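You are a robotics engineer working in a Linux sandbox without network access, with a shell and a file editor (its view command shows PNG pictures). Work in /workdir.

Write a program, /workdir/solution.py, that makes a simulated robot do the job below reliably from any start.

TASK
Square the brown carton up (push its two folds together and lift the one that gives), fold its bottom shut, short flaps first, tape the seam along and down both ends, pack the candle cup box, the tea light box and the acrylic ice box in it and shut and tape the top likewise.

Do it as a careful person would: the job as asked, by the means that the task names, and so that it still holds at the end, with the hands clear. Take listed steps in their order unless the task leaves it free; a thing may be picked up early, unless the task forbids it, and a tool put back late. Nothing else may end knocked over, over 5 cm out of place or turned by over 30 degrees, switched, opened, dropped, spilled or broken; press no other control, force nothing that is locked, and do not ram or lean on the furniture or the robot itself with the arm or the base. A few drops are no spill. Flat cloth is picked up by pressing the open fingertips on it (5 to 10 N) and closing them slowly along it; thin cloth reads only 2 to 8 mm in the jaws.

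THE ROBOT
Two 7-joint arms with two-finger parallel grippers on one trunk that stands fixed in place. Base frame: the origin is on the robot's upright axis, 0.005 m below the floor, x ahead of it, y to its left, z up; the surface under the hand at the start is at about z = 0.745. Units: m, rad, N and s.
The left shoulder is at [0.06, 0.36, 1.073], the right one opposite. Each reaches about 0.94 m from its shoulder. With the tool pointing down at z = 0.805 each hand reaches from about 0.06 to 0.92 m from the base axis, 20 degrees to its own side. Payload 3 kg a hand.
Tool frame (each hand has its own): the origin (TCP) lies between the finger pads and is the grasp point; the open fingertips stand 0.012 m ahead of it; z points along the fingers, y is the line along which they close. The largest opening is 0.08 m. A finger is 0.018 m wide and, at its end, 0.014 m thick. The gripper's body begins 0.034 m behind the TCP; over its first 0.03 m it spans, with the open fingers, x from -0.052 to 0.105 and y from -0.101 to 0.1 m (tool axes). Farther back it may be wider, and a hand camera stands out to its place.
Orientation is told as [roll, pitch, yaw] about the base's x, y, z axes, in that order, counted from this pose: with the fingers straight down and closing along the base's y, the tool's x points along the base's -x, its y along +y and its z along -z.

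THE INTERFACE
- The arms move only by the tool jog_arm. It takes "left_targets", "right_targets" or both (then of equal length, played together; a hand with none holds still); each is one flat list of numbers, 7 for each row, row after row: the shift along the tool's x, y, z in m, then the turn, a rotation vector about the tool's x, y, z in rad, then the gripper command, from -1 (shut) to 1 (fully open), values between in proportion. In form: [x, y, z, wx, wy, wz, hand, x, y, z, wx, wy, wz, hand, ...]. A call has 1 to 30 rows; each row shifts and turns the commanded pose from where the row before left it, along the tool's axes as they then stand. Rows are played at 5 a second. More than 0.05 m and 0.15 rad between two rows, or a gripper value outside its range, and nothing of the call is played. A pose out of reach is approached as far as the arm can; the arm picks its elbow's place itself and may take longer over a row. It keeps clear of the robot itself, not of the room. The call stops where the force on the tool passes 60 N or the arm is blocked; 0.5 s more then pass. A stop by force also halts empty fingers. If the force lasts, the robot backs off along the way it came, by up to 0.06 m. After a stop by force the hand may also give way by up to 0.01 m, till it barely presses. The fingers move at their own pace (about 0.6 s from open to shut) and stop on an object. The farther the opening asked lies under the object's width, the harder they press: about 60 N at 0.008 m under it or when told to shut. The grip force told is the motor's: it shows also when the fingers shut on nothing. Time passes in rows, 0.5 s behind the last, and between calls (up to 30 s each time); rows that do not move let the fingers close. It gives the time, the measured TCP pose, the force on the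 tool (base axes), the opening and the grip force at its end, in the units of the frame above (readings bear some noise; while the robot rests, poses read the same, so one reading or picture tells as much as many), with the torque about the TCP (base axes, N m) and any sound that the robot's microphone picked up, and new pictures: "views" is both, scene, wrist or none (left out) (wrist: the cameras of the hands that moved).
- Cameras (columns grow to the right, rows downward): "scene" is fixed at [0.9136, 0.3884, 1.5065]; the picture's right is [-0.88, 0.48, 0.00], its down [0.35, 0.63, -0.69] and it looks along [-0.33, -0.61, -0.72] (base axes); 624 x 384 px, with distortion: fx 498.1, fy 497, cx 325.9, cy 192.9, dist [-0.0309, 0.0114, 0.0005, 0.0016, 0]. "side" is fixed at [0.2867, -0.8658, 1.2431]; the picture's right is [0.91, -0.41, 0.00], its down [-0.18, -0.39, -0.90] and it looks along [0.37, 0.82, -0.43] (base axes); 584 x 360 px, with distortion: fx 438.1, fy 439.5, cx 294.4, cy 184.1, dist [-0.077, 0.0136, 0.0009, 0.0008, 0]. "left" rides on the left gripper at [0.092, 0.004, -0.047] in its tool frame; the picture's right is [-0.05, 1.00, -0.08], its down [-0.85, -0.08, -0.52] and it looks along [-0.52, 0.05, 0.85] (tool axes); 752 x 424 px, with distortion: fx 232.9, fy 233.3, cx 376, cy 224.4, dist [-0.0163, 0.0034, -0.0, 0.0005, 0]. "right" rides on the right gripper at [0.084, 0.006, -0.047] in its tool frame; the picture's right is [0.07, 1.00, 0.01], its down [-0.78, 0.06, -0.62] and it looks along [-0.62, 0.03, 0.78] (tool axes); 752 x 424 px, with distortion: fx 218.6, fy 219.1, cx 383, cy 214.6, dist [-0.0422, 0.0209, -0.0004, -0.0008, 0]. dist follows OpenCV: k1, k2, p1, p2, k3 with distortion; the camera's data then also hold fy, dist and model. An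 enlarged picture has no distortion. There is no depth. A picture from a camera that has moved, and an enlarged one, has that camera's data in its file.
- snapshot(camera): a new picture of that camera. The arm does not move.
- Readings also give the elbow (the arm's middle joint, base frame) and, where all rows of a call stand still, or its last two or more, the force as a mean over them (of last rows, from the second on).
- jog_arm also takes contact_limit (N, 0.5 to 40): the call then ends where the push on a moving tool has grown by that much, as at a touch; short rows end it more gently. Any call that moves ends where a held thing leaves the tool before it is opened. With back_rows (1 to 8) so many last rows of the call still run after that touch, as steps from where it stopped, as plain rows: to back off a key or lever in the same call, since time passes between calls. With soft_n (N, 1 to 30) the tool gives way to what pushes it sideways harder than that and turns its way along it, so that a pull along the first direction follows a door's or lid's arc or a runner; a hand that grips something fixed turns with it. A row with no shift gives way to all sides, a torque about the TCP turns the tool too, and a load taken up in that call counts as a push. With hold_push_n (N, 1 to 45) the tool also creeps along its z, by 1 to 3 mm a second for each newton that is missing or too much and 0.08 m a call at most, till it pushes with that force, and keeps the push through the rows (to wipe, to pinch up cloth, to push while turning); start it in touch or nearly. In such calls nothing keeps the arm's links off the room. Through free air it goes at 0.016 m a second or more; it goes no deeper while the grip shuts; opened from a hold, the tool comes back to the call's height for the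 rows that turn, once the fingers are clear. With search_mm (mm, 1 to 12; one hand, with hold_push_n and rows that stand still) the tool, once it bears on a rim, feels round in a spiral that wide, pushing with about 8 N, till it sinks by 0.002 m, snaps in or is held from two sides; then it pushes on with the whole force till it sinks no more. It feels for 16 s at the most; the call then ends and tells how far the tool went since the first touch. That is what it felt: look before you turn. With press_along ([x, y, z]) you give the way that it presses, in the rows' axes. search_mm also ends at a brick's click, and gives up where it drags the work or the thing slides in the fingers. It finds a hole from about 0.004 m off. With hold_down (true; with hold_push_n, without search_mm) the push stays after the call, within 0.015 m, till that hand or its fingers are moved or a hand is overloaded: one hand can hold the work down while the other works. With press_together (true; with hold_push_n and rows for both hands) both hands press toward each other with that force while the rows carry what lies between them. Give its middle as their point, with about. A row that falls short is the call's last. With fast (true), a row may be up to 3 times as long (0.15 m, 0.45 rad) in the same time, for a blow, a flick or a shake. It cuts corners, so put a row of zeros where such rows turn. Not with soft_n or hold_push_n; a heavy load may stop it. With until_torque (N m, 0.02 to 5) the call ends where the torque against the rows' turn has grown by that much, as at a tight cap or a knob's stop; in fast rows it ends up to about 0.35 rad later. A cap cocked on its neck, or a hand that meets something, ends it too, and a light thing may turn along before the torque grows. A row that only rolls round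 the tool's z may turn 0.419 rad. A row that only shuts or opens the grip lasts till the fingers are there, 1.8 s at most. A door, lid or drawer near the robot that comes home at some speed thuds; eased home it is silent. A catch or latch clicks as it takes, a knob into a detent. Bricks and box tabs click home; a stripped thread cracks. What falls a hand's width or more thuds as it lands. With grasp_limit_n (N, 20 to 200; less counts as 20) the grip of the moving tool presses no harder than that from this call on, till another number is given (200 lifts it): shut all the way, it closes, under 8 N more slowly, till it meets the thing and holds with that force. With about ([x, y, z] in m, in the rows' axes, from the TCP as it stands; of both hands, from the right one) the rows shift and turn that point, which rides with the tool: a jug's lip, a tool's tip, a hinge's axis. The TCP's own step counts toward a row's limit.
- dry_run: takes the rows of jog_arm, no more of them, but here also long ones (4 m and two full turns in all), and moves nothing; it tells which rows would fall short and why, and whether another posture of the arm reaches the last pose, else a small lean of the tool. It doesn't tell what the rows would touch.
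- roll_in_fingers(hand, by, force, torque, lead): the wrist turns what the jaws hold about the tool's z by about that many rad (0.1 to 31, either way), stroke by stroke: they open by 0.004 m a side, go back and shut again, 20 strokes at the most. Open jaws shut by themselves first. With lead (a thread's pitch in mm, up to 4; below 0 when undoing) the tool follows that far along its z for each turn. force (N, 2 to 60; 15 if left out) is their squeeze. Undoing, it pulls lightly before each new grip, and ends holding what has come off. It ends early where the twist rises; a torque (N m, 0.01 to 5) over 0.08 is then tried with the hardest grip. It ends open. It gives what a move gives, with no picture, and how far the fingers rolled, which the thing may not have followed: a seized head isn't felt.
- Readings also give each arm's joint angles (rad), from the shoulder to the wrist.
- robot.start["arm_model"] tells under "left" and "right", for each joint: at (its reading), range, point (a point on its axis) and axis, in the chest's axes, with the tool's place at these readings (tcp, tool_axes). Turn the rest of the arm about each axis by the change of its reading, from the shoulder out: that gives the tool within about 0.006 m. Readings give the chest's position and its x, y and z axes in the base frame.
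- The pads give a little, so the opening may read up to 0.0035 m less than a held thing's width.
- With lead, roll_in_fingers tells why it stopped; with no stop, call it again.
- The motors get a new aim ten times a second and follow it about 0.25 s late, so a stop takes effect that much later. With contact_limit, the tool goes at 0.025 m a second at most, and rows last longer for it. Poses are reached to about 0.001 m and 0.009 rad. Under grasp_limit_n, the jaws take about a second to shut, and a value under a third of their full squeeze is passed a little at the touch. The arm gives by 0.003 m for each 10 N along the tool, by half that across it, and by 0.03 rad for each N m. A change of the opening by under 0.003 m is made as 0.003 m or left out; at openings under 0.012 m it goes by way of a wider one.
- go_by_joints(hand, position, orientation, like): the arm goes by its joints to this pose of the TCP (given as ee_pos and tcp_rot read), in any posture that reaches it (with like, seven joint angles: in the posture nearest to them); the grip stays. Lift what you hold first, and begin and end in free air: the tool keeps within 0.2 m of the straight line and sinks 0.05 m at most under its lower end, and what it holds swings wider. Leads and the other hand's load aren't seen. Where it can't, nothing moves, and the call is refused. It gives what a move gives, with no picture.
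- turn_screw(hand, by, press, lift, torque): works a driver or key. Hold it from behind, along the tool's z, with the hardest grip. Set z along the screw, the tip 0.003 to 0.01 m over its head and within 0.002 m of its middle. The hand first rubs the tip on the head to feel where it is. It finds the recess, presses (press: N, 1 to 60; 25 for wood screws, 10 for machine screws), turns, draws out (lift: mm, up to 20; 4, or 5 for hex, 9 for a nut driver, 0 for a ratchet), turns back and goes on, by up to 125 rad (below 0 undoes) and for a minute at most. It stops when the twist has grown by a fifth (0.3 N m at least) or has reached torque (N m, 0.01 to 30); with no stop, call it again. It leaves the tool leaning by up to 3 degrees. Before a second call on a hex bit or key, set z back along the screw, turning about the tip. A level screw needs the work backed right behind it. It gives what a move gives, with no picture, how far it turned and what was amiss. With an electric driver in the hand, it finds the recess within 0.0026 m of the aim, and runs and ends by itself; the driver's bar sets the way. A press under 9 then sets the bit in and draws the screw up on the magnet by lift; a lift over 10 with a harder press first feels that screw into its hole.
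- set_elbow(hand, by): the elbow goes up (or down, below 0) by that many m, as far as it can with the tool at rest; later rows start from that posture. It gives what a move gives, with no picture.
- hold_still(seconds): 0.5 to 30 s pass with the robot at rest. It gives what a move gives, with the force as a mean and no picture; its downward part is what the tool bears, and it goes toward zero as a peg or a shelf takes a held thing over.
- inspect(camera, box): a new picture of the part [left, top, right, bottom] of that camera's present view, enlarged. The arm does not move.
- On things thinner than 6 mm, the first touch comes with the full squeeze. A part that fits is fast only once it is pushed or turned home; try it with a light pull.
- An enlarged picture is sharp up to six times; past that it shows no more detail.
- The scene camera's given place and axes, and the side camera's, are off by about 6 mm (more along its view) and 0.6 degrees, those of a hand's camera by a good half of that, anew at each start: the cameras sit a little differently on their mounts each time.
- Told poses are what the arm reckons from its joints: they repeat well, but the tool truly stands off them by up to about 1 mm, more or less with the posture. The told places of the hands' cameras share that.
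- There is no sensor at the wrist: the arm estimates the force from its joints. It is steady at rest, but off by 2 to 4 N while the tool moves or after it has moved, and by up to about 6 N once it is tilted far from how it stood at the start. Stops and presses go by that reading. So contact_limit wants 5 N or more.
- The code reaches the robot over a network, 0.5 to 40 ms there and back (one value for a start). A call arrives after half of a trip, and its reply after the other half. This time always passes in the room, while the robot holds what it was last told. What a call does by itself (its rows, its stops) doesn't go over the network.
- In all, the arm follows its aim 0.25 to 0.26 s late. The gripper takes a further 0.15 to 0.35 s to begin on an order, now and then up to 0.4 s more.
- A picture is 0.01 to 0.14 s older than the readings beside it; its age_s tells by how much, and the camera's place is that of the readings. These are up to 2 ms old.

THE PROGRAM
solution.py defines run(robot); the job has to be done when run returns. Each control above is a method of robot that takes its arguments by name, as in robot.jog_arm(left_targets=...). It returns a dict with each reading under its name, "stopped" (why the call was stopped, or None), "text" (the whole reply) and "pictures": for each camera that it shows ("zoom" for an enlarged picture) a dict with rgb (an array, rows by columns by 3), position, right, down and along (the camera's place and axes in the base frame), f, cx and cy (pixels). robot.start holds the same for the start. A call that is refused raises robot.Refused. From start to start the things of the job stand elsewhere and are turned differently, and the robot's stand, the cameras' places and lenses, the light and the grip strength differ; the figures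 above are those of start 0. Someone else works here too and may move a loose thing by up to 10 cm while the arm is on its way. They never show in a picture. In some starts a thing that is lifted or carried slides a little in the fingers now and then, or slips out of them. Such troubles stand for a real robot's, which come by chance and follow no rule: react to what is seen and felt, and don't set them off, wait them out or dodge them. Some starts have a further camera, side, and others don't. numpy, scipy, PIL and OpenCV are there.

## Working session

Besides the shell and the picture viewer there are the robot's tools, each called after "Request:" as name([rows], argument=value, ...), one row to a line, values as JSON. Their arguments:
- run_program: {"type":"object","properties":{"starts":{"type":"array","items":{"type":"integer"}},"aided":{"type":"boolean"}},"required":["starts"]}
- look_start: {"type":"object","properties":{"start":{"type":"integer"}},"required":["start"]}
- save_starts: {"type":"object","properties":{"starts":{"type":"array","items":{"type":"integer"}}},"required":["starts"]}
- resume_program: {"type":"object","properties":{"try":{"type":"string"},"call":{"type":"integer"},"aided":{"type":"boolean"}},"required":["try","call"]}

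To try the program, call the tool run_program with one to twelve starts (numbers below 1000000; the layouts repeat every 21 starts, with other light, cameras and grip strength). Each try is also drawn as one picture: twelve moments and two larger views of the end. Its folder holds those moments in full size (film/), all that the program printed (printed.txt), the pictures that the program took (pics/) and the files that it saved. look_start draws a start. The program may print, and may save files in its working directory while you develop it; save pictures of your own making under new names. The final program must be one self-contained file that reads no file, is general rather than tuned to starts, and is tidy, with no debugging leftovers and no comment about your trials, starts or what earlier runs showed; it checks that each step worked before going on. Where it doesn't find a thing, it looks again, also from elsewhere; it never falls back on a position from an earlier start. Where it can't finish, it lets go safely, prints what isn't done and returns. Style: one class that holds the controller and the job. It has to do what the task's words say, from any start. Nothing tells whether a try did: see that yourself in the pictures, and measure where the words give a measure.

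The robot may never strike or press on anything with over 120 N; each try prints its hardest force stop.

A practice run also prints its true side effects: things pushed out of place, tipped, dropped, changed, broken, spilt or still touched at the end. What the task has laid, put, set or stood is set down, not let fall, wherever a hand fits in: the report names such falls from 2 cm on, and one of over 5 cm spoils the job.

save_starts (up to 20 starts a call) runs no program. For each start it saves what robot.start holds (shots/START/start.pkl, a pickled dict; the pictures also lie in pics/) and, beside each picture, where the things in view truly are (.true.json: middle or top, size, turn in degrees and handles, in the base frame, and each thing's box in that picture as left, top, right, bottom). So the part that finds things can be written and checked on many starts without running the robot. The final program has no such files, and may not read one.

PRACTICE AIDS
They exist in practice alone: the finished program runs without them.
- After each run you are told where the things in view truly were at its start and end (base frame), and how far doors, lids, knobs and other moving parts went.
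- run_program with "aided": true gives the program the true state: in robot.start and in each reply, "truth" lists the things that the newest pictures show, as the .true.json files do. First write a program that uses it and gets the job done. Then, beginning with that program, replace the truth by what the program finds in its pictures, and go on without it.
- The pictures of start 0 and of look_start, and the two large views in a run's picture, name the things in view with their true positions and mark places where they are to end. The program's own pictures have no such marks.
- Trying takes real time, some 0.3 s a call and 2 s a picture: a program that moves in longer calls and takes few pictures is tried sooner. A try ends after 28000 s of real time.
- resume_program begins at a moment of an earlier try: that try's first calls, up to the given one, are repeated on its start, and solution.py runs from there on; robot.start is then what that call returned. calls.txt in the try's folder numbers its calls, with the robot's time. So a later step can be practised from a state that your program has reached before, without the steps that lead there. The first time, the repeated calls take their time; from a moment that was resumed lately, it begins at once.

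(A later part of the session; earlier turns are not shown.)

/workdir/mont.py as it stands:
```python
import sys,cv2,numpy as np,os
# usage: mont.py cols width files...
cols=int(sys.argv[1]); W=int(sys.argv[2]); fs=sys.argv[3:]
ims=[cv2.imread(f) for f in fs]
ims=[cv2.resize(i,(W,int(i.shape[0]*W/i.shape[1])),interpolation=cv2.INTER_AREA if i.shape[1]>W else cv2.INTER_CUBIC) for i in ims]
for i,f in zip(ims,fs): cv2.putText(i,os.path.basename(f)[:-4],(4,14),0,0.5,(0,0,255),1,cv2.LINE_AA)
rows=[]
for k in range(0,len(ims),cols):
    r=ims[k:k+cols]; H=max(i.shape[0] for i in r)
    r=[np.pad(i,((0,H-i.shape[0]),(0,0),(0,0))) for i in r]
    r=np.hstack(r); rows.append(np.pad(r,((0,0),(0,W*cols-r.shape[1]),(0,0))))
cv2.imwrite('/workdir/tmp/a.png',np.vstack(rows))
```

```bash
cd /workdir; sed 's/  */ /g' runs/113_start98/log.txt | cut -c1-130 | sed -n '5,80p' | awk '/heard/{printf "%s ", substr($0,index($0,"heard")+7); next} {print}'; python3 mont.py 2 600 $(ls runs/113_start98/pics/*t.png | tail -2); cat mont.py | tail -3
```

```text
225 holding: L[-0.1 -0.5 24.6] R[ 1.9 1. -3.7] | 
226 roll: [ 0.14 0.005 10. ] [0.1397 0.006 ] R[ 1.8 1.5 -3.5] L[ 0.3 -0.8 24. ]
229 roll: [ 0.112 0.005 10. ] [0.1119 0.0043] R[ 0. 2.3 -4.7] L[ 0.2 -1.3 24.5]
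rip'] 230 roll: [ 0.1026 0.005 10. ] [0.1064 0.0037] R[ 4.2 1.5 -4.1] L[ 0.1 -1.3 24.7]
231 roll: [ 0.0971 0.005 10. ] [0.1022 0.0034] R[ 5.2 3.4 -4.2] L[-0.1 -1.4 24.6]
232 roll: [ 0.0929 0.024 10. ] [0.0974 0.0222] R[ 4.3 3. -5.2] L[ 0. -1.2 24.6]
rip'] 233 roll: [ 0.0881 0.042 10. ] [0.0937 0.0401] R[ 4.8 3.2 -4.9] L[-0.7 -1.4 24.9]
234 roll: [ 0.087 0.064 10. ] [0.086 0.064] R[ 0.7 2. -4.9] L[ 0.1 -1.4 24.2]
235 roll: [ 0.087 0.0609 10. ] [0.0863 0.0607] R[ 0.6 2.2 -3.2] L[ 0.3 -1.4 24.3]
rip'] 236 roll: [ 0.087 0.0576 10. ] [0.0847 0.0604] R[1.7 1.2 4.3] L[ 0.8 -1.6 24.2]
rip'] 237 roll: [ 0.08 0.0572 10. ] [0.0775 0.0603] R[1.8 3.7 2.4] L[ 0.4 -1.5 23.9]
rip'] 238 roll: [ 0.055 0.0571 10. ] [0.0527 0.0602] R[2.9 2.2 2.1] L[ 0.5 -1.4 23.9]
rip'] 239 roll: [ 0.025 0.057 10. ] [0.0235 0.0597] R[2.1 2.5 3.3] L[ 0.6 -1.3 24.4]
rip'] 240 roll: [-0.005 0.0565 10. ] [-0.0077 0.0597] R[1.9 4.8 2.8] L[ 0.3 -1.5 24.2]
rip'] 243 roll: [-0.025 0.0571 -5. ] [-0.0254 0.0595] R[2.4 2.9 7.3] L[-1. 1.3 1.2]
rip'] 244 roll: [ -0.045 0.0572 -18. ] [-0.0436 0.0595] R[1.4 2.3 4.6] L[-0.9 -0.2 1.6]
rip'] 245 roll: [ -0.065 0.0562 -32. ] [-0.0627 0.059 ] R[2.4 1.6 3.5] L[ 0.2 -0.8 2.3]
rip, rip'] 246 roll: [ -0.085 0.0541 -45. ] [-0.0824 0.0572] R[0.6 2.2 2.5] L[-0.8 -0.7 1.9]
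252 holding: L[-3.4 -1.3 17.3] R[0.7 1.9 2.9] | 
254 roll: [ -0.111 0.041 -65. ] [-0.112 0.0406] R[-0.8 1. -3.5] L[-3.5 -1.4 16.9]
255 roll: [ -0.1071 0.041 -65. ] [-0.1089 0.0405] R[-0.1 1.5 -5. ] L[-3.2 -1. 16.9]
rip'] 256 roll: [ -0.104 0.041 -65. ] [-0.1068 0.0401] R[-4.2 1.5 -4.2] L[ 1.3 -2.4 15.7]
257 roll: [ -0.102 0.038 -65. ] [-0.1049 0.0398] R[-9.1 -0.6 1.7] L[ 2. 1.7 16.8]
258 roll: [ -0.1 0.022 -65. ] [-0.1008 0.0226] R[ 0. 1.5 -4.9] L[ 2.9 0.2 16.3]
rip'] 259 roll: [ -0.0959 0.005 -65. ] [-0.0999 0.0033] R[-1.9 2. -3.5] L[ 3.2 -0.2 15.3]
260 roll: [ -0.095 0.003 -65. ] [-0.0985 0.0015] R[-2.5 0.3 -3.2] L[ 2.1 0.2 16.2]
261 roll: [ -0.095 0.003 -54. ] [-0.0969 0.0023] R[ 0.5 1.6 -4.9] L[ 3.4 -0.5 15. ]
262 roll: [ -0.095 0.003 -48. ] [-0.0965 0.0027] R[-2. 0.6 -4.1] L[ 2.1 0.5 16.3]
snap'] 263 roll: [ -0.095 0.003 -42. ] [-0.0969 0.0024] R[-1.2 1.4 -3.9] L[ 1.8 0.6 16.8]
264 roll: [ -0.13 0.01 -42. ] [-0.1306 0.0101] R[ 2.2 1.8 -3.9] L[ 1.8 0.3 16.5]
267 roll: [ -0.13 0.15 -10. ] [-0.1302 0.1496] R[-0.1 2.5 -3.2] L[-1.9 -0.9 1.9]
271 load: tape gun at [ 0.442 -0.462 0.83 ] 0.0 pitch -3.5 shift [1.4 0. 2.4] support 0.18 gap 0.0220 18 N
 [273] ['stopped in row 6 (right hand']
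275 lowered: [-0.0004 -0.0006 0.0028] L[-1.1 -1. 1.6] R[ 2. -0.9 -0.2] | 
280 found: carton at [0.484 0.067 0.862] -169.5 ang 89.8 support 0.47 twist right 0.68
283 taped: [0.25 0.24 0.22 0.21 0.18 0.13 0.09 0.07 0.06 0.29 0.3 0.29]
285 taped: [0.18 0.16 0.14 0.13 0.12 0.15 0.23 0.27 0.27 0.29 0.29 0.28]
== 285 step 12 tape t=746
    r=[np.pad(i,((0,H-i.shape[0]),(0,0),(0,0))) for i in r]
    r=np.hstack(r); rows.append(np.pad(r,((0,0),(0,W*cols-r.shape[1]),(0,0))))
cv2.imwrite('/workdir/tmp/a.png',np.vstack(rows))
```

```bash
cd /workdir && wc -l src/*.py && cat src/h_tape.py
```

```text
   220 src/a_head.py
   366 src/a_image.py
   225 src/a_poses.py
   149 src/b_motion.py
   124 src/c_look.py
   150 src/d_plan.py
   213 src/e_handle.py
    79 src/f_open.py
   174 src/g_flaps.py
   132 src/h_tape.py
    67 src/j_job.py
   115 src/x_aid.py
  2014 total
    # ------------------------------------------------------------------ tape

    def hold_down(self, along, axes, opening):
        """Presses the left fingertips on the long flaps, so that they lie shut."""
        pose = touching(self.carton.middle + seam(self.carton) * along + UP * TO_SHUT_FACE, UP, axes), axes, jaws(opening)
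        if self.holding_down:
            self.travel({"left": raised(pose, 0.07)})
        else:
            self.approach(self.carton, {"left": raised(pose, 0.07)})
        free = self.force("left")[2]
        self.move({"left": raised(pose, 0.005)}, speed=0.05)
        self.move({"left": raised(pose, -0.006)}, speed=0.02)
        self.shift(["left"], UP * 0.00035 * (self.force("left")[2] - free - HOLDING_FORCE), speed=0.02)
        self.holding_down = True
        self.log("holding")

    def roll(self, *places, speed=0.04):
        """Brings the gun's roller through places: along the seam, over the carton's middle, and the gun's slope."""
        way = []
        for place in places:
            count = int(abs(place[2] - self.roller[2]) / 5) + 1
            way += [self.holding(rolling(self.carton, *step)) for step in np.linspace(self.roller, place, count + 1)[1:]]
            self.roller = np.array(place)
        self.follow({"right": way + way[-1:] * 2}, speed=speed, spin=0.45)
        self.log("roll")

    def roller_place(self):
        position, axes = self.pose("right")
        offset = position + axes @ (self.load.offset + self.load.axes @ ROLLER) - self.carton.middle
        return np.array([offset @ seam(self.carton), offset[2]])

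    def press(self, normal, *places):
        """Rolls through places on a surface whose normal is given in the section. Tape sticks only under a firm
        roller, so each aim lies as far beyond where the roller stands as the arm gives under the rolling force."""
        for place in places:
            lever = np.cross(rolling(self.carton, *place).frame @ ROLLER, seam(self.carton) * normal[0] + UP * normal[1])
            beyond = 0.001 + ROLLING_FORCE * (0.00015 + 0.03 * lever @ lever)
            self.roll(place - np.r_[normal, 0] * ((place[:2] - self.roller_place()) @ normal + beyond))

    def feel(self, normal):
        """Brings the roller onto a surface."""
        direction = seam(self.carton) * normal[0] + UP * normal[1]
        free = self.force("right") @ direction
        for _ in range(6):
            self.press(normal, self.roller)
            if self.force("right") @ direction - free > 4 or "rip" in self.heard():
                return
        raise RuntimeError("the roller does not meet the carton")

    def straighten_gun(self):
        """The left hand looks at the hanging gun, and pushes it straight where it has drooped in the right one's fingers."""
        load, ahead, (position, axes) = self.load, seam(self.carton), self.aim["right"]
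        for _ in range(3):
            self.travel({"left": (self.carton.middle - ahead * 0.04 + UP * 0.34, lean(-ahead, 45), OPEN)})
            self.look_at_load("left", (0, 7, 14, 21))
            if load.axes[2, 0] < sin(2.5):
                return
            load.axes, tool = DOWN, lean(axes[:, 2], 70)
            pose = touching(position + axes @ (load.offset + DOWN @ SIDE_PLATE - UP * 0.005), axes[:, 2], tool), tool, jaws(0.014)
            before, away = ((pose[0] + axes[:, 2] * distance, *pose[1:]) for distance in (0.08, 0.16))
            self.follow({"left": [raised(away, 0.1), before]})
            self.follow({"left": [pose] * 3}, speed=0.04)
            self.log("straightened")
            self.follow({"left": [before, raised(away, 0.1)]})
        raise RuntimeError("the tape gun does not sit straight")

    def tape_far_end(self):
        self.roll((0.112, 0.005, 10))
        self.feel((1, 0))
        self.press((1, 0), *((0.1, height, 10) for height in (0.005, 0.024, 0.042)))
        self.roll((self.roller[0], 0.064, 10), (0.087, 0.064, 10))

    def tape_seam(self):
        """Rolls along the seam, while the left hand changes from its near end to its far one."""
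        left = sides(self.carton, True)["left"]
        places = [(along, 0.06, slope) for along, slope in SEAM]
        self.feel((0, 1))
        self.press((0, 1), *places[:4])
        self.shift(["left"], UP * 0.06, speed=0.1)
        self.move({"left": (self.aim["left"][0] + left * 0.2 + UP * 0.03, lean(left, 15), jaws(0.028))})
        self.press((0, 1), *places[4:])
        self.hold_down(0.06, lean(left, 15), 0.028)

    def tape_near_end(self):
        """Rolls down the near wall and tips the gun till its blade cuts the tape."""
        self.roll((-0.097, 0.061, -52), (-0.117, 0.064, -62), (-0.117, 0.041, -65), (-0.111, 0.041, -65), speed=0.025)
        self.feel((-1, 0))
        self.press((-1, 0), *((-0.1, height, -65) for height in (0.038, 0.022, 0.005, 0.003)))
        for slope in range(-54, -11, 6):
            self.roll((*self.roller[:2], slope))
            if "snap" in self.heard():
                break
        self.roll((-0.13, 0.01, slope))

    def check_tape(self):
        """Looks at the strip from over both ends."""
        carton, hand = self.carton, nearer_hands(self.carton)[0]
        self.find(carton)
        self.make_way(hand)
        for out in (seam(carton), -seam(carton)):
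            views = self.look_from({hand: (carton.middle + out * 0.1 + UP * 0.15, lean(out, 0), OPEN)})
            self.log("taped", tape_contrast(*views, carton, out))
            require(tape_contrast(*views, carton, out).min() > 0.05, "the tape does not lie along the seam and down both ends")

    def tape(self):
        """Lays one strip up the far end, along the seam and down the near end."""
        carton = self.carton
        self.clear_away(self.gun, self.work.whole_room)
        self.restore_carton()
        self.take(self.gun, [self.gun])
        self.home("right")
        self.roller = 0.14, 0.12, 10
        aside = np.array([0.6, -0.3, self.table + 0.36]), self.holding(rolling(carton, 0, 0, -70))[1]
        self.follow({"right": [aside, self.holding(rolling(carton, *self.roller))]})
        self.straighten_gun()
        self.hold_down(-0.07, lean(-seam(carton), 20), 0.074)
        self.roll(self.roller, (0.14, 0.005, 10), speed=0.15)
        self.settle(["right"])
        self.aim["right"] = self.pose("right")
        self.tape_far_end()
        self.tape_seam()
        self.tape_near_end()
        self.holding_down = False
        self.shift(["left"], UP * 0.08, speed=0.1)
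        self.home("left")
        self.roll((-0.13, 0.15, -10), speed=0.15)
        self.move({"right": aside})
        self.home("right")
        carton.folds[:] = 90
        self.set_down(changed(self.gun))
        self.check_tape()
```

View /workdir/tmp/a.png

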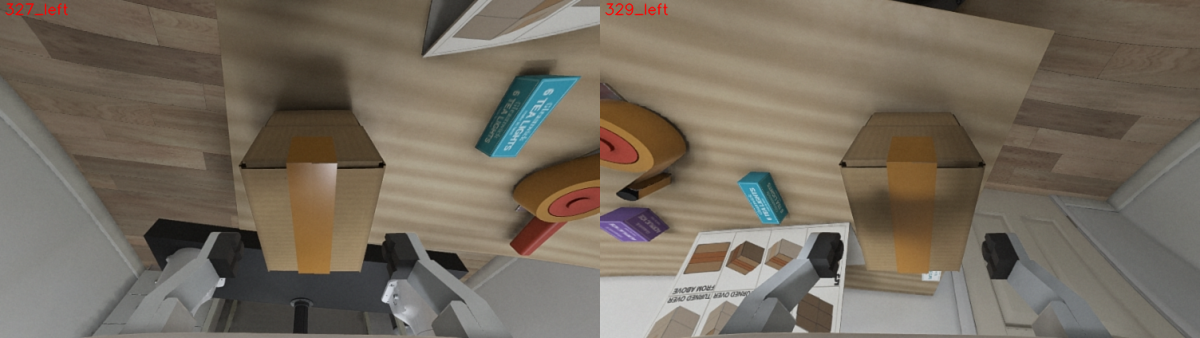

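```bash
cd /workdir && cat src/a_head.py src/a_image.py
```

```text
"""Erects a flat carton, tapes its bottom, packs three boxes into it and tapes its top."""
import re
from contextlib import suppress
from itertools import islice, product, takewhile
from types import SimpleNamespace

import cv2
import numpy as np
from scipy.optimize import minimize
from scipy.spatial.transform import Rotation

X, Y, UP = np.eye(3)
DOWN = np.diag([-1.0, 1.0, -1.0])
NOWHERE = np.zeros((0, 3))
HANDS = ("left", "right")
SIDE = {"left": 1.0, "right": -1.0}
OTHER = {"left": "right", "right": "left"}
OPEN, SHUT, LEAST_STEP = 1.0, -1.0, 0.003
ARM, TABLE = 0.715, 0.743
ATTEMPTS, MOST_CALLS = 5, 30
REST = [0.0, -0.3, 0.0, 2.4, 0.0, 1.0, 0.0]
# Where the left hand looks round from: x, y, z, turn inward and tilt. The right hand mirrors it.
SURVEY = ((0.48, 0.2, 1.16, 0, -12), (0.72, 0.25, 1.1, 0, 0), (0.6, 0.17, 1.13, 85, -8), (0.6, 0.14, 1.13, 165, -15))

# The carton, in metres: wall lengths, hinge heights over its middle, flaps.
LENGTH, WIDTH, BOARD = 0.19, 0.135, 0.0035
LONG_HINGE, SHORT_HINGE, FLAP = 0.0503, 0.046, 0.0675
TO_FLAP_TIPS, TO_SHUT_FACE = 0.119, 0.0538
FLAT = 2.0
# Opening it: the angle between its walls, how far the hands press past the folds, and the lean of each hand.
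OPENING = ((FLAT, -0.02, 10, 20), (FLAT, 0, 10, 20), (FLAT, 0.018, 10, 20), (6, 0.018, 10, 20), (15, 0.012, 10, 20),
           (30, 0.007, 10, 20), (45, 0.005, 12, 25), (60, 0.001, 25, 30), (72, 0.001, 31, 30), (83, 0.001, 31, 30))
# Pushing a flap: its fold, how far from its hinge it is touched, and the hand's lean.
# The pads meet the flap squarely as long as they can: slanted, they slip, and the light carton slides away.
PUSHING = ((-62, 0.05, 62), (-25, 0.044, 84), (0, 0.044, 84), (15, 0.043, 74), (30, 0.043, 62), (45, 0.0385, 57),
           (60, 0.03, 57), (90, 0.027, 57), (105, 0.024, 57), (130, 0.021, 55))
# Rolling the tape on: places along the seam, and the slope of the gun there.
SEAM = ((0.08, 10), (0.055, 10), (0.025, 10), (-0.005, 10), (-0.025, -5), (-0.045, -18), (-0.065, -32), (-0.085, -45))
# The roller's outermost places: along the seam, over the carton's middle, and the slope of the gun.
TAPE_CORNERS = ((0.14, 0.1, 10), (0.14, 0.007, 10), (-0.085, 0.062, -45), (-0.12, 0.064, -65), (-0.11, 0.005, -65))

BOXES = {
    "candle cup box": (0.115, 0.052, 0.042),
    "tea light box": (0.12, 0.042, 0.038),
    "acrylic ice box": (0.075, 0.05, 0.04),
}
# Where each goes, along the carton from its middle and over the table, and the roll and the pitch of the hand that
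# sets it there: rolled, the hand dips deeper into the opening.
PACKING = {
    "candle cup box": (0.0365, 0.042, 15, 12),
    "tea light box": (-0.0365, 0.043, -15, 12),
    "acrylic ice box": (0.025, 0.0705, 0, 0),
}
# The leans along a box with which a hand may grip it.
PITCHES = (0, -22, 22)

# Colours, as Lab's a and b over its lightness.
TINTS = {"candle cup box": (0.0, 0.0), "tea light box": (-0.26, -0.14), "acrylic ice box": (0.33, -0.39),
         "tape gun": (0.68, 0.47), "leaflet": (0.0, 0.05)}
CELL = 0.003
SETTING, SQUEEZE, HANDLE = 7, 0.005, 0.022
HOLDING_FORCE, ROLLING_FORCE = 20, 8

# Points over a hand's body, camera and neck in the tool frame, and over the end of a forearm from the wrist's joint.
HAND = np.array([*product((-0.045, 0.03), (-0.101, -0.05, 0, 0.05, 0.101), (-0.034, -0.07, -0.11)),
                 *product((0.074, 0.111), (-0.022, 0.022), (-0.05, -0.086)),
                 *((*rim, z) for rim in ((0.06, 0), (0, 0.06), (-0.06, 0), (0, -0.06)) for z in (-0.16, -0.2, -0.24, -0.29))])
FOREARM = np.array([*product((0.04, -0.05, -0.14), (-0.045, 0.04, 0.125), (-0.04, 0.04))])
# The camera and the edges of a fingertip in the tool frame; three places on the tape gun, from where it is gripped.
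CAMERA = np.array([0.088, 0.0, -0.047])
FINGERTIP = np.array([[0.0065, 0, 0.012], [-0.0065, 0, 0.012], [0.009, 0, 0.0095], [-0.009, 0, 0.0095]])
ROLL_TOP = np.array([0.074, 0.0275, 0.0245])
ROLLER = np.array([0.1807, -0.0327, 0.0])
SIDE_PLATE = np.array([0.14, -0.01, -0.029])


def require(condition, complaint):
    if not condition:
        raise RuntimeError(complaint)


def first(entry):
    return entry[0]


# ---------------------------------------------------------------------- geometry

def length(v):
    return np.linalg.norm(v, axis=-1)


def unit(v):
    return v / length(v)[..., None]


def cos(degrees):
    return np.cos(np.radians(degrees))


def sin(degrees):
    return np.sin(np.radians(degrees))


def wrap(degrees, period=360):
    return (degrees + period / 2) % period - period / 2


def heading(degrees):
    return np.array([cos(degrees), sin(degrees), 0.0])


def bearing(v):
    return np.degrees(np.arctan2(v @ Y, v @ X))


def turn(axis, degrees):
    return Rotation.from_rotvec(np.radians(degrees) * np.asarray(axis, float)).as_matrix()


def frame(z, x):
    """The axes whose z is given and whose x lies nearest to the given one."""
    z = unit(z)
    x = unit(x - z * (x @ z))
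    return np.column_stack([x, np.cross(z, x), z])


def slant(out, degrees):
    """The upright, leant toward `out`."""
    return UP * cos(degrees) + out * sin(degrees)


def lean(out, degrees):
    """A tool that points down, its wrist and its camera leant toward `out`."""
    return frame(-slant(out, degrees), slant(out, degrees + 90))


def touching(point, normal, axes):
    """The tool position at which the fingertips touch a plane at `point`."""
    tip = axes[:, 2] * 0.012
    return point - tip + normal * (tip @ normal - min(FINGERTIP @ axes.T @ normal))


def jaws(opening):
    return float(np.clip(opening / 0.04 - 1, -1, 1))


def back_from(pose, distance):
    return (pose[0] - pose[1][:, 2] * distance, *pose[1:])


def raised(pose, height):
    return (pose[0] + UP * height, *pose[1:])


def alike(pose, other):
    return length(pose[0] - other[0]) < 0.02 and Rotation.from_matrix(pose[1].T @ other[1]).magnitude() < 0.15


# ---------------------------------------------------------------------- the arms

def shoulder(hand):
    return np.array([0.06, 0.36 * SIDE[hand], 1.073])


def nearer_hands(item):
    return sorted(HANDS, key=lambda hand: length(shoulder(hand) - item.middle))


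def wrist(hand, position, axes):
    """Where the wrist's joint stands from the shoulder."""
    flange = position - axes[:, 2] * 0.21 - shoulder(hand)
    return flange - 0.088 * unit(flange - axes[:, 2] * (flange @ axes[:, 2:]))


def middle_roll(hand, position):
    return bearing(position - shoulder(hand)) - 45 * SIDE[hand]


def roll_of(hand, position, axes):
    """By how many degrees the tool is rolled from the middle of the wrist's range."""
    return wrap(bearing(np.cross(axes[:, 1], UP) - axes[:, 0]) - middle_roll(hand, position))


def swing_and_roll(hand, position, axes, before):
    """Splits an orientation into a tilt and a roll that stays in the wrist's range, or close to the roll before."""
    normal = np.cross(-UP, axes[:, 2])
    tilt = normal / max(np.linalg.norm(normal), 1e-9) * np.arccos(np.clip(-axes[2, 2], -1, 1))
    roll = np.radians(middle_roll(hand, position) + roll_of(hand, position, axes))
    step = wrap(roll - before, 2 * np.pi)
    return np.r_[tilt, before + step if abs(step) < 0.4 else roll]


def forearm(joint):
    """The direction of the forearm that brings the wrist's joint to its place."""
    reach = length(joint)[..., None]
    slope = np.arcsin(joint[..., 2:] / reach) - np.arccos(np.minimum((reach + 0.0476 / reach) / 0.786, 1)) - 0.21
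    return unit(joint * [1, 1, 0]) * np.cos(slope) + UP * np.sin(slope)


def strain(hand, position, axes):
    """How near a pose comes to the other hand's home or to an end of the reach, the wrist's bend or its roll. 1 is the end."""
    joint = wrist(hand, position, axes)
    reach, sideways = length(joint) / ARM, unit(np.cross(UP, joint))
    bend = np.cross(forearm(joint), sideways) @ axes[:, 2] - (sideways @ axes[:, 2]) ** 2
    roll = abs(roll_of(hand, position, axes)) / (190 + 32 * axes[2, 2])
    across = 0.73 - SIDE[hand] * (position - axes[:, 2] * 0.1) @ Y
    return np.max([across, reach, 1.24 - reach, 0.78 + 0.4 * bend, 0.7 + 0.3 * roll], axis=0)


def arm_points(hand, position, axes, grip=OPEN):
    """Points over the outside of a hand and its forearm, the twelve of the fingers first."""
    fingers = [(x, side * (0.02 * (grip + 1) + y), z) for side in (-1, 1) for x in (-0.009, 0.009)
               for y, z in ((0, 0.012), (0.014, 0.012), (0.02, -0.012))]
    joint = wrist(hand, position, axes)
    ahead = forearm(joint)
    hinge = unit(np.cross(ahead, axes[:, 2]))
    strut = (shoulder(hand) + joint)[..., None, :] + FOREARM @ np.stack([ahead, hinge, np.cross(ahead, hinge)], axis=-2)
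    return np.concatenate([position[..., None, :] + np.r_[fingers, HAND] @ axes.T, strut], axis=-2)


# ---------------------------------------------------------------------- shapes
# A block is four rows: its middle and its three half edges. A line is its two ends.
BLOCK_EDGES = np.array([[np.r_[1, np.roll([end, a, b], axis)] for end in (-1, 1)]
                        for a in (-1, 1) for b in (-1, 1) for axis in range(3)])


def thing(name, middle, yaw=0.0, **more):
    return SimpleNamespace(name=name, middle=np.array(middle, float), yaw=yaw, pitch=0.0, frame=np.eye(3), **more)


def laid(box, floor):
    """The ways in which a box may lie at its place on a floor of that height."""
    long, wide, high = BOXES[box.name]
    return [changed(box, size=size, middle=np.r_[box.middle[:2], floor + size[2] / 2])
            for size in ((long, wide, high), (long, high, wide))]


def changed(item, **changes):
    return SimpleNamespace(**{**vars(item), **changes})


def near(item, goal, distance, degrees):
    return np.linalg.norm(item.middle - goal.middle) < distance and abs(item.yaw - goal.yaw) < degrees


def carton_blocks(carton):
    """Walls and flaps. A lying carton is placed by its lowest wall, a standing one by its middle."""
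    across, tube = (UP, Y) if carton.lying else (Y, UP)
    short = X * cos(carton.angle) + across * sin(carton.angle)
    end = X * sin(carton.angle) - across * cos(carton.angle)
    middle = short * WIDTH / 2 * carton.lying
    walls = [(X * LENGTH / 2, end, short * WIDTH / 2, SHORT_HINGE), (short * WIDTH / 2, across, X * LENGTH / 2, LONG_HINGE)]
    walls += [(-place, -out, along, hinge) for place, out, along, hinge in walls]
    blocks = []
    for (place, out, along, hinge), upper_fold in zip(walls, carton.folds):
        blocks.append([middle + place + out * BOARD / 2, along, tube * hinge, out * BOARD / 2])
        for way, fold in ((tube, upper_fold), (-tube, carton.lower_fold)):
            flap, board = (way * cos(fold) - out * sin(fold)) * FLAP / 2, (out * cos(fold) + way * sin(fold)) * BOARD / 2
            blocks.append([middle + place + way * hinge + flap + board, along - unit(along) * 0.003, flap, board])
    return blocks


def ring(middle, radius):
    return [[middle + heading(angle) * radius, middle + heading(angle + 15) * radius] for angle in range(0, 360, 15)]


def edges_of(blocks):
    return np.einsum("eki,bij->bekj", BLOCK_EDGES, blocks).reshape(-1, 2, 3)


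def axes_of(item):
    return item.frame @ turn(UP, item.yaw) @ turn(Y, item.pitch)


def shape(item):
    """The blocks that a thing fills and the edges by which it is known, in the base frame."""
    if item.name == "tape gun":
        blocks = [[X * -0.0515 - UP * 0.001, X * 0.063, Y * 0.0105, UP * 0.0155],
                  [ROLL_TOP - UP * 0.026, X * 0.05, Y * 0.05, UP * 0.025], [X * 0.155 - Y * 0.03, X * 0.035, Y * 0.025, UP * 0.025]]
        lines = [*edges_of(blocks[:1]), *ring(ROLL_TOP, 0.054), *ring(ROLL_TOP, 0.037)]
    elif item.name == "leaflet":
        foot, half, rise = Y * -0.096 + UP * 0.004, X * 0.21, Y * 0.144 + UP * 0.258
        blocks = [[foot + rise / 2 + Y * 0.1, half, rise / 2, Y * 0.1]]
        lines = [[foot - half, foot + half], [foot - half, foot - half + rise], [foot + half, foot + half + rise]]
    else:
        blocks = carton_blocks(item) if item.name == "carton" else [[0 * X, *np.diag(item.size) / 2]]
        lines = edges_of(blocks)
        if item.name == "carton" and min(item.folds) >= 90:
            lid = [UP * (TO_SHUT_FACE - BOARD / 2), X * (LENGTH / 2 - 0.003), Y * (WIDTH / 2), UP * BOARD / 2]
            lines = edges_of([lid, *blocks[::3], *blocks[2::3]])
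    spin = axes_of(item).T
    return np.array(blocks) @ spin + np.outer([1, 0, 0, 0], item.middle), np.array(lines) @ spin + item.middle


def bulk(item):
    """The blocks to keep out of. For the carton, one spans each pair of opposite walls with their flaps."""
    blocks, axes = shape(item)[0], axes_of(item)
    if item.name != "carton":
        return blocks
    pairs = [edges_of(blocks[np.arange(12) // 3 % 2 == long]).reshape(-1, 3) @ axes for long in (0, 1)]
    return [np.r_[[corners.min(axis=0) + corners.max(axis=0)], np.diag(np.ptp(corners, axis=0))] / 2 @ axes.T for corners in pairs]


def blocks_of(items):
    return [block for item in items if item for block in bulk(item)]


def outline(item):
    """Points along the edges of a thing's blocks."""
    lines = edges_of(shape(item)[0])
    return np.concatenate([along_lines(lines, *sampling(lines, 0.029)), lines[::3].reshape(-1, 3)])


def between(item, goal):
    """A thing at steps along its straight way to a goal."""
    count = int(np.linalg.norm(goal.middle - item.middle) / 0.03 + abs(goal.yaw - item.yaw) / 10) + 2
    return [changed(item, middle=middle, yaw=yaw)
            for middle, yaw in zip(np.linspace(item.middle, goal.middle, count), np.linspace(item.yaw, goal.yaw, count))]


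def clearance(points, blocks):
    """How far the nearest of the points stays from the blocks, below 0 inside one. Takes many sets of points at once."""
    least = np.ones(points.shape[:-2])
    for middle, *halves in blocks:
        inverse = np.linalg.inv(halves)
        beyond = (abs((points - middle) @ inverse) - 1) / length(inverse.T)
        least = np.minimum(least, beyond.max(axis=-1).min(axis=-1, initial=1.0))
    return least


def sampling(lines, spacing):
    """Spreads points over lines: for each its line and its share of the way along that."""
    counts = np.round(np.linalg.norm(lines[:, 1] - lines[:, 0], axis=1) / spacing + 0.1).astype(int)
    return np.repeat(np.arange(len(lines)), counts), np.concatenate([(np.arange(n) + 0.5) / max(n, 1) for n in counts])


def along_lines(lines, which, share):
    return lines[which, 0] + (lines[which, 1] - lines[which, 0]) * share[:, None]


def in_sight(points, eye, blocks):
    seen = np.ones(len(points), bool)
    for middle, *halves in blocks:
        inverse = np.linalg.inv(halves * (1 - 0.0003 / np.linalg.norm(halves, axis=1))[:, None])
        start, way = (points - middle) @ inverse, (eye - points) @ inverse + 1e-9
        low, high = (-1 - start) / way, (1 - start) / way
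        seen &= np.minimum(low, high).max(axis=1).clip(0) >= np.maximum(low, high).min(axis=1)
    return seen


# ---------------------------------------------------------------------- pictures

def view_of(picture, mount):
    """A picture made ready for measuring. `mount.error` corrects the place and the axes of its camera."""
    lab = cv2.GaussianBlur(cv2.cvtColor(np.float32(picture["rgb"]) / 255, cv2.COLOR_RGB2Lab), (0, 0), 0.7)
    colour = lab * np.float32([1, 1.5, 1.5])
    edges = edge_field(colour)
    return SimpleNamespace(picture=picture, mount=mount, colour=colour, edges=np.float32(np.dstack([edges.real, edges.imag])),
                           tint=lab[..., 1:] / (lab[..., :1] + 16))


def project(view, points):
    """The pixels at which points show; far outside the picture for those behind the camera."""
    picture, error = view.picture, view.mount.error
    axes = np.column_stack([picture["right"], picture["down"], picture["along"]])
    local = (points - picture["position"] - axes @ error[:3]) @ (axes @ Rotation.from_rotvec(error[3:]).as_matrix())
    depth = np.maximum(local[..., 2], 1e-6)
    x, y = (local[..., 0] / depth).clip(-2.5, 2.5), (local[..., 1] / depth).clip(-1.6, 1.6)
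    k1, k2, p1, p2 = picture.get("dist", np.zeros(5))[:4]
    square = x * x + y * y
    scale = np.maximum(1 + square * (k1 + square * k2), 0.75) + 2 * (p1 * y + p2 * x)
    return np.stack([picture["cx"] + picture["f"] * (x * scale + p2 * square),
                     picture["cy"] + picture.get("fy", picture["f"]) * (y * scale + p1 * square)], axis=-1)


def shows(view, pixels):
    return ((pixels > 3) & (pixels < np.array(view.tint.shape[1::-1]) - 4)).all(axis=-1)


def sample(image, pixels):
    return cv2.remap(image, np.float32(pixels), None, cv2.INTER_LINEAR, borderMode=cv2.BORDER_REPLICATE)


def edge_field(image):
    """Edges as complex numbers: the square of the gradient, summed over the colours."""
    gradient = cv2.Sobel(image, -1, 1, 0, scale=1 / 8) + 1j * cv2.Sobel(image, -1, 0, 1, scale=1 / 8)
    return (gradient ** 2).sum(axis=-1)


def level_grid(middle, cells, cell=CELL):
    steps = np.arange(-cells, cells + 1) * cell
    return middle + steps[None, :, None] * X + steps[:, None, None] * Y


def level_maps(views, grid, tint=None, contrast=2.5):
    """What the views agree on in a level plane: its edges, and where it has the given tint."""
    edges, paint, count = 0, np.zeros(grid.shape[:2]), 0.5
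    for view in views:
        pixels = project(view, grid)
        shown, field = shows(view, pixels), edge_field(sample(view.colour, pixels))
        edges, count = edges + shown * field / (abs(field) + contrast ** 2), count + shown
        if tint is not None:
            off = np.linalg.norm(sample(view.tint, pixels) - tint, axis=-1) / (0.15 + 0.15 * np.hypot(*tint))
            paint += shown * np.exp(-off ** 2)
    return edges / count, cv2.blur(paint / count, (3, 3))


def tinted(views, box):
    """The share of a box's top that shows its colour."""
    grid = box.middle + (level_grid(UP, 20, 0.045) * box.size / 2) @ axes_of(box).T
    return np.mean(level_maps(views, grid, TINTS[box.name])[1] > 0.15)


def candidates(views, item, within, yaws):
    """Yields (score, middle, yaw): a thing's own place, then where within that distance its level edges and colour show best."""
    blocks, lines = shape(item)
    lines = lines[abs(lines[:, 1, 2] - lines[:, 0, 2]) < 0.1 * np.linalg.norm(lines[:, 1] - lines[:, 0], axis=1)]
    which, share = sampling(lines, CELL)
    points = along_lines(lines, which, share)
    seen = in_sight(points, item.middle + UP * 0.3, blocks)
    offsets, outward = points[seen] - item.middle, np.cross(UP, (lines[:, 1] - lines[:, 0])[which[seen]])
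    outward /= np.copysign(np.linalg.norm(outward, axis=1), (outward * offsets).sum(axis=1))[:, None]
    reach, rim = int(within / CELL), int(np.linalg.norm(offsets[:, :2], axis=1).max() / CELL) + 6
    scores = np.zeros((len(yaws), 2 * reach + 1, 2 * reach + 1), np.float32)
    layers = np.round((offsets[:, 2] - offsets[:, 2].max()) / 0.009)
    for part in (layers == layer for layer in np.unique(layers) if np.mean(layers == layer) > 0.05):
        grid = level_grid(item.middle + UP * offsets[part, 2].mean(), reach + rim)
        edges, paint = level_maps(views, grid, TINTS.get(item.name))
        maps = cv2.GaussianBlur(np.float32(np.dstack([edges.real, edges.imag, paint])), (0, 0), 0.8)
        for score, yaw in zip(scores, yaws):
            places, outs = (vectors[part] @ turn(UP, yaw - item.yaw).T for vectors in (offsets, outward))
            doubled = (outs[:, 0] + 1j * outs[:, 1]) ** 2
            pattern = np.zeros((2 * rim + 1, 2 * rim + 1, 3), np.float32)
            for channel, aside, weight in ((0, 0, doubled.real), (1, 0, doubled.imag), (2, -0.01, 1), (2, 0.012, -0.8)):
                cells = np.round((places + outs * aside) / CELL).astype(int) + rim
                np.add.at(pattern, (cells[:, 1], cells[:, 0], channel), weight)
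            score += cv2.matchTemplate(maps, pattern, cv2.TM_CCORR) / len(offsets)
    grid = level_grid(item.middle, reach)
    yield float(scores[abs(yaws - item.yaw).argmin(), reach, reach]), item.middle, item.yaw
    while scores.max() > 0:
        best = np.unravel_index(scores.argmax(), scores.shape)
        yield float(scores[best]), grid[best[1:]], float(yaws[best[0]])
        scores[:, np.linalg.norm(grid - grid[best[1:]], axis=-1) < rim * CELL / 2] = 0


def edge_profiles(view, pixels, normals, span):
    """For each pixel, how clearly an edge crosses its normal at every half pixel within the span."""
    field = sample(view.edges, pixels[:, None] + normals[:, None] * np.arange(-span, span + 0.1, 0.5)[:, None])
    doubled = np.column_stack([normals[:, 0] ** 2 - normals[:, 1] ** 2, 2 * normals[:, 0] * normals[:, 1]])
    strength = np.float32((field * doubled[:, None]).sum(axis=-1).clip(0))
    return strength / (cv2.dilate(strength, np.ones((1, 9))) + 1.5 ** 2)


def normals_of(pixels, ahead):
    return unit((ahead - pixels)[:, ::-1] * [1, -1] + 1e-12)


def line_support(views, lines, blocks):
    """The share of the lines, as far as they are in sight, that lies on the pictures' edges."""
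    which, share = sampling(lines, 0.006)
    points, found = along_lines(lines, which, share), [np.zeros(15)]
    for view in views:
        pixels = project(view, points)
        normals = normals_of(pixels, project(view, along_lines(lines, which, share + 0.01)))
        seen = shows(view, pixels) & in_sight(points, view.picture["position"], blocks)
        found.append(edge_profiles(view, pixels, normals, 4)[seen, 6:11].max(axis=1))
    return np.concatenate(found).mean()


def seen_fold(views, carton, index):
    """The fold at which the tip and the sides of an upper flap show. Where none shows, it is the one expected."""
    found = [(0.53, carton.folds[index])]
    for fold in range(-60, 76, 2):
        blocks = shape(changed(carton, folds=np.where(np.arange(4) == index, fold, carton.folds)))[0]
        lines = edges_of(blocks[[3 * index + 1]])
        found.append((np.sqrt(line_support(views, lines[6::3], blocks) * line_support(views, lines[1::3], blocks)), fold))
    return max(found)[1]


def tape_contrast(view, carton, out):
    """How far the tape's colour stands out from the card's, from the seam's middle on and down the end that faces `out`."""
    line = np.array([out * along + UP * TO_SHUT_FACE for along in np.arange(0, 0.085, 0.01)]
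                    + [out * (LENGTH / 2 + BOARD) + UP * height for height in (0.036, 0.028, 0.02)])
    across = np.outer([-0.012, -0.008, 0.008, 0.012, -0.05, -0.042, 0.042, 0.05], heading(carton.yaw + carton.angle))
    tints = sample(view.tint, project(view, carton.middle + line[:, None] + across))
    return length(tints[:, :4].mean(axis=1) - tints[:, 4:].mean(axis=1))


def adjust(knobs, amounts):
    for (owner, name, step), amount in zip(knobs, amounts):
        setattr(owner, name, getattr(owner, name) + step * amount)


def best_amounts(profiles, slopes, span, blurs):
    """The knob amounts that bring the most points onto edges; `slopes` tells the pixels that each moves them."""
    rows, amounts = np.arange(len(profiles)), np.zeros(slopes.shape[1])

    def cost(trial, table):
        place = (2 * (slopes @ trial + span)).clip(0, 4 * span - 1e-3)
        low, high = table[rows, place.astype(int)], table[rows, place.astype(int) + 1]
        return trial @ trial - (low + (high - low) * (place % 1)).sum(), 2 * trial - 2 * (high - low) @ slopes

    for blur in blurs:
        blurred = cv2.GaussianBlur(profiles, (0, 1), 2 * blur)
        for knob in np.eye(len(amounts)):
            amounts = min(amounts + knob * np.linspace(-1, 1, 21)[:, None], key=lambda trial: cost(trial, blurred)[0])
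        amounts = minimize(cost, amounts, args=(blurred,), jac=True, method="BFGS", options={"maxiter": 80}).x
    return amounts, -cost(amounts, profiles)[0] / len(profiles)


def fit(views, items, knobs, span=16):
    """Turns knobs, (owner, attribute, likely error), till the things' edges lie on the pictures'. Returns the share that do."""
    def outlines():
        return [np.concatenate(parts) for parts in zip(*map(shape, items))]

    def trace(ahead=0.0):
        points = along_lines(outlines()[1], which, share + ahead)
        return np.concatenate([project(view, points[mask]) for view, mask in zip(views, masks)])

    support = 0.0
    for blurs in ((3, 1.5), (1.2, 0.6)):
        blocks, lines = outlines()
        which, share = sampling(lines, 0.009)
        spots = along_lines(lines, which, share)
        masks = [shows(view, project(view, spots)) & in_sight(spots, view.picture["position"], blocks) for view in views]
        owner = np.repeat(np.arange(len(views)), np.sum(masks, axis=1))
        if len(owner) < 20:
            return 0.0
        pixels = trace()
        normals = normals_of(pixels, trace(0.01))
        profiles = np.concatenate([edge_profiles(views[n], pixels[owner == n], normals[owner == n], span)
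                                   for n in np.unique(owner)])
        slopes = []
        for knob in knobs:
            adjust([knob], [0.01])
            slopes.append(((trace() - pixels) * normals).sum(axis=1) * 100)
            adjust([knob], [-0.01])
        amounts, support = best_amounts(profiles, np.column_stack(slopes), span, blurs)
        adjust(knobs, amounts)
    return support


def knobs_of(item, height=0.0):
    knobs = [(item, "middle", X * 0.008), (item, "middle", Y * 0.008), (item, "middle", UP * height), (item, "yaw", 5.0)]
    if item.name == "carton" and item.angle != FLAT:
        knobs += [(item, "angle", 6.0)] + [(item, "folds", flap * 10) for flap in np.eye(4)[item.folds < 85] if not item.lying]
    return knobs


def locate(views, item, within, yaws, tries=4, height=0.0, outside=None):
    """Moves a thing to the place that the pictures bear out best. Returns the share of its edges that show there."""
    found = []
    for score, middle, yaw in islice(candidates(views, item, within, yaws), tries):
        trial = changed(item, middle=middle, yaw=yaw)
        support = fit(views, [trial], knobs_of(trial, height))
        support -= 0.3 * (item.name in BOXES and tinted(views, trial) < 0.3)
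        if not (outside and near(trial, outside, 0.09, 360)):
            found.append((score + 2 * support, support, trial))
    _, support, trial = max(found, key=lambda entry: entry[0], default=(0, 0.0, item))
    vars(item).update(vars(trial))
    return support


def table_edges(views, height, inside):
    """Up to four square-set lines, (outward normal, offset), that show clearly round the points known to be on the table."""
    grid = level_grid(np.r_[inside.mean(axis=0)[:2], height], 230)
    edges = level_maps(views, grid, contrast=5.0)[0]
    points, edges = grid[abs(edges) > 0.15], edges[abs(edges) > 0.15]
    lines = []
    for angle in np.arange(0, 360, 0.5):
        normal, least = heading(angle), (inside @ heading(angle)).max()
        cells = ((points @ normal - least) / CELL + 1).clip(0, 150).astype(int)
        votes = np.bincount(cells, (edges * np.exp(-2j * np.radians(angle))).real.clip(0) ** 2, 151)[1:-1]
        votes = np.convolve(votes, [-1, -1, 0, 1, 2, 1, 0, -1, -1], "same")
        lines.append((votes.max(), normal, least + (votes.argmax() + 0.5) * CELL))
    best = max((lines[start::180] for start in range(180)), key=lambda four: sum(map(first, four)))
    return [(normal, offset) for votes, normal, offset in best if votes > 100]


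def short_of_wall(leaflet, edges):
    """A line, (normal, offset), that keeps the hands off the wall behind the leaflet."""
    back = heading(leaflet.yaw + 90)
    lines = [(-normal, 0.64 - offset) for normal, offset in edges if normal @ back < -0.8]
    return lines[0] if lines else (back, leaflet.middle @ back)
```

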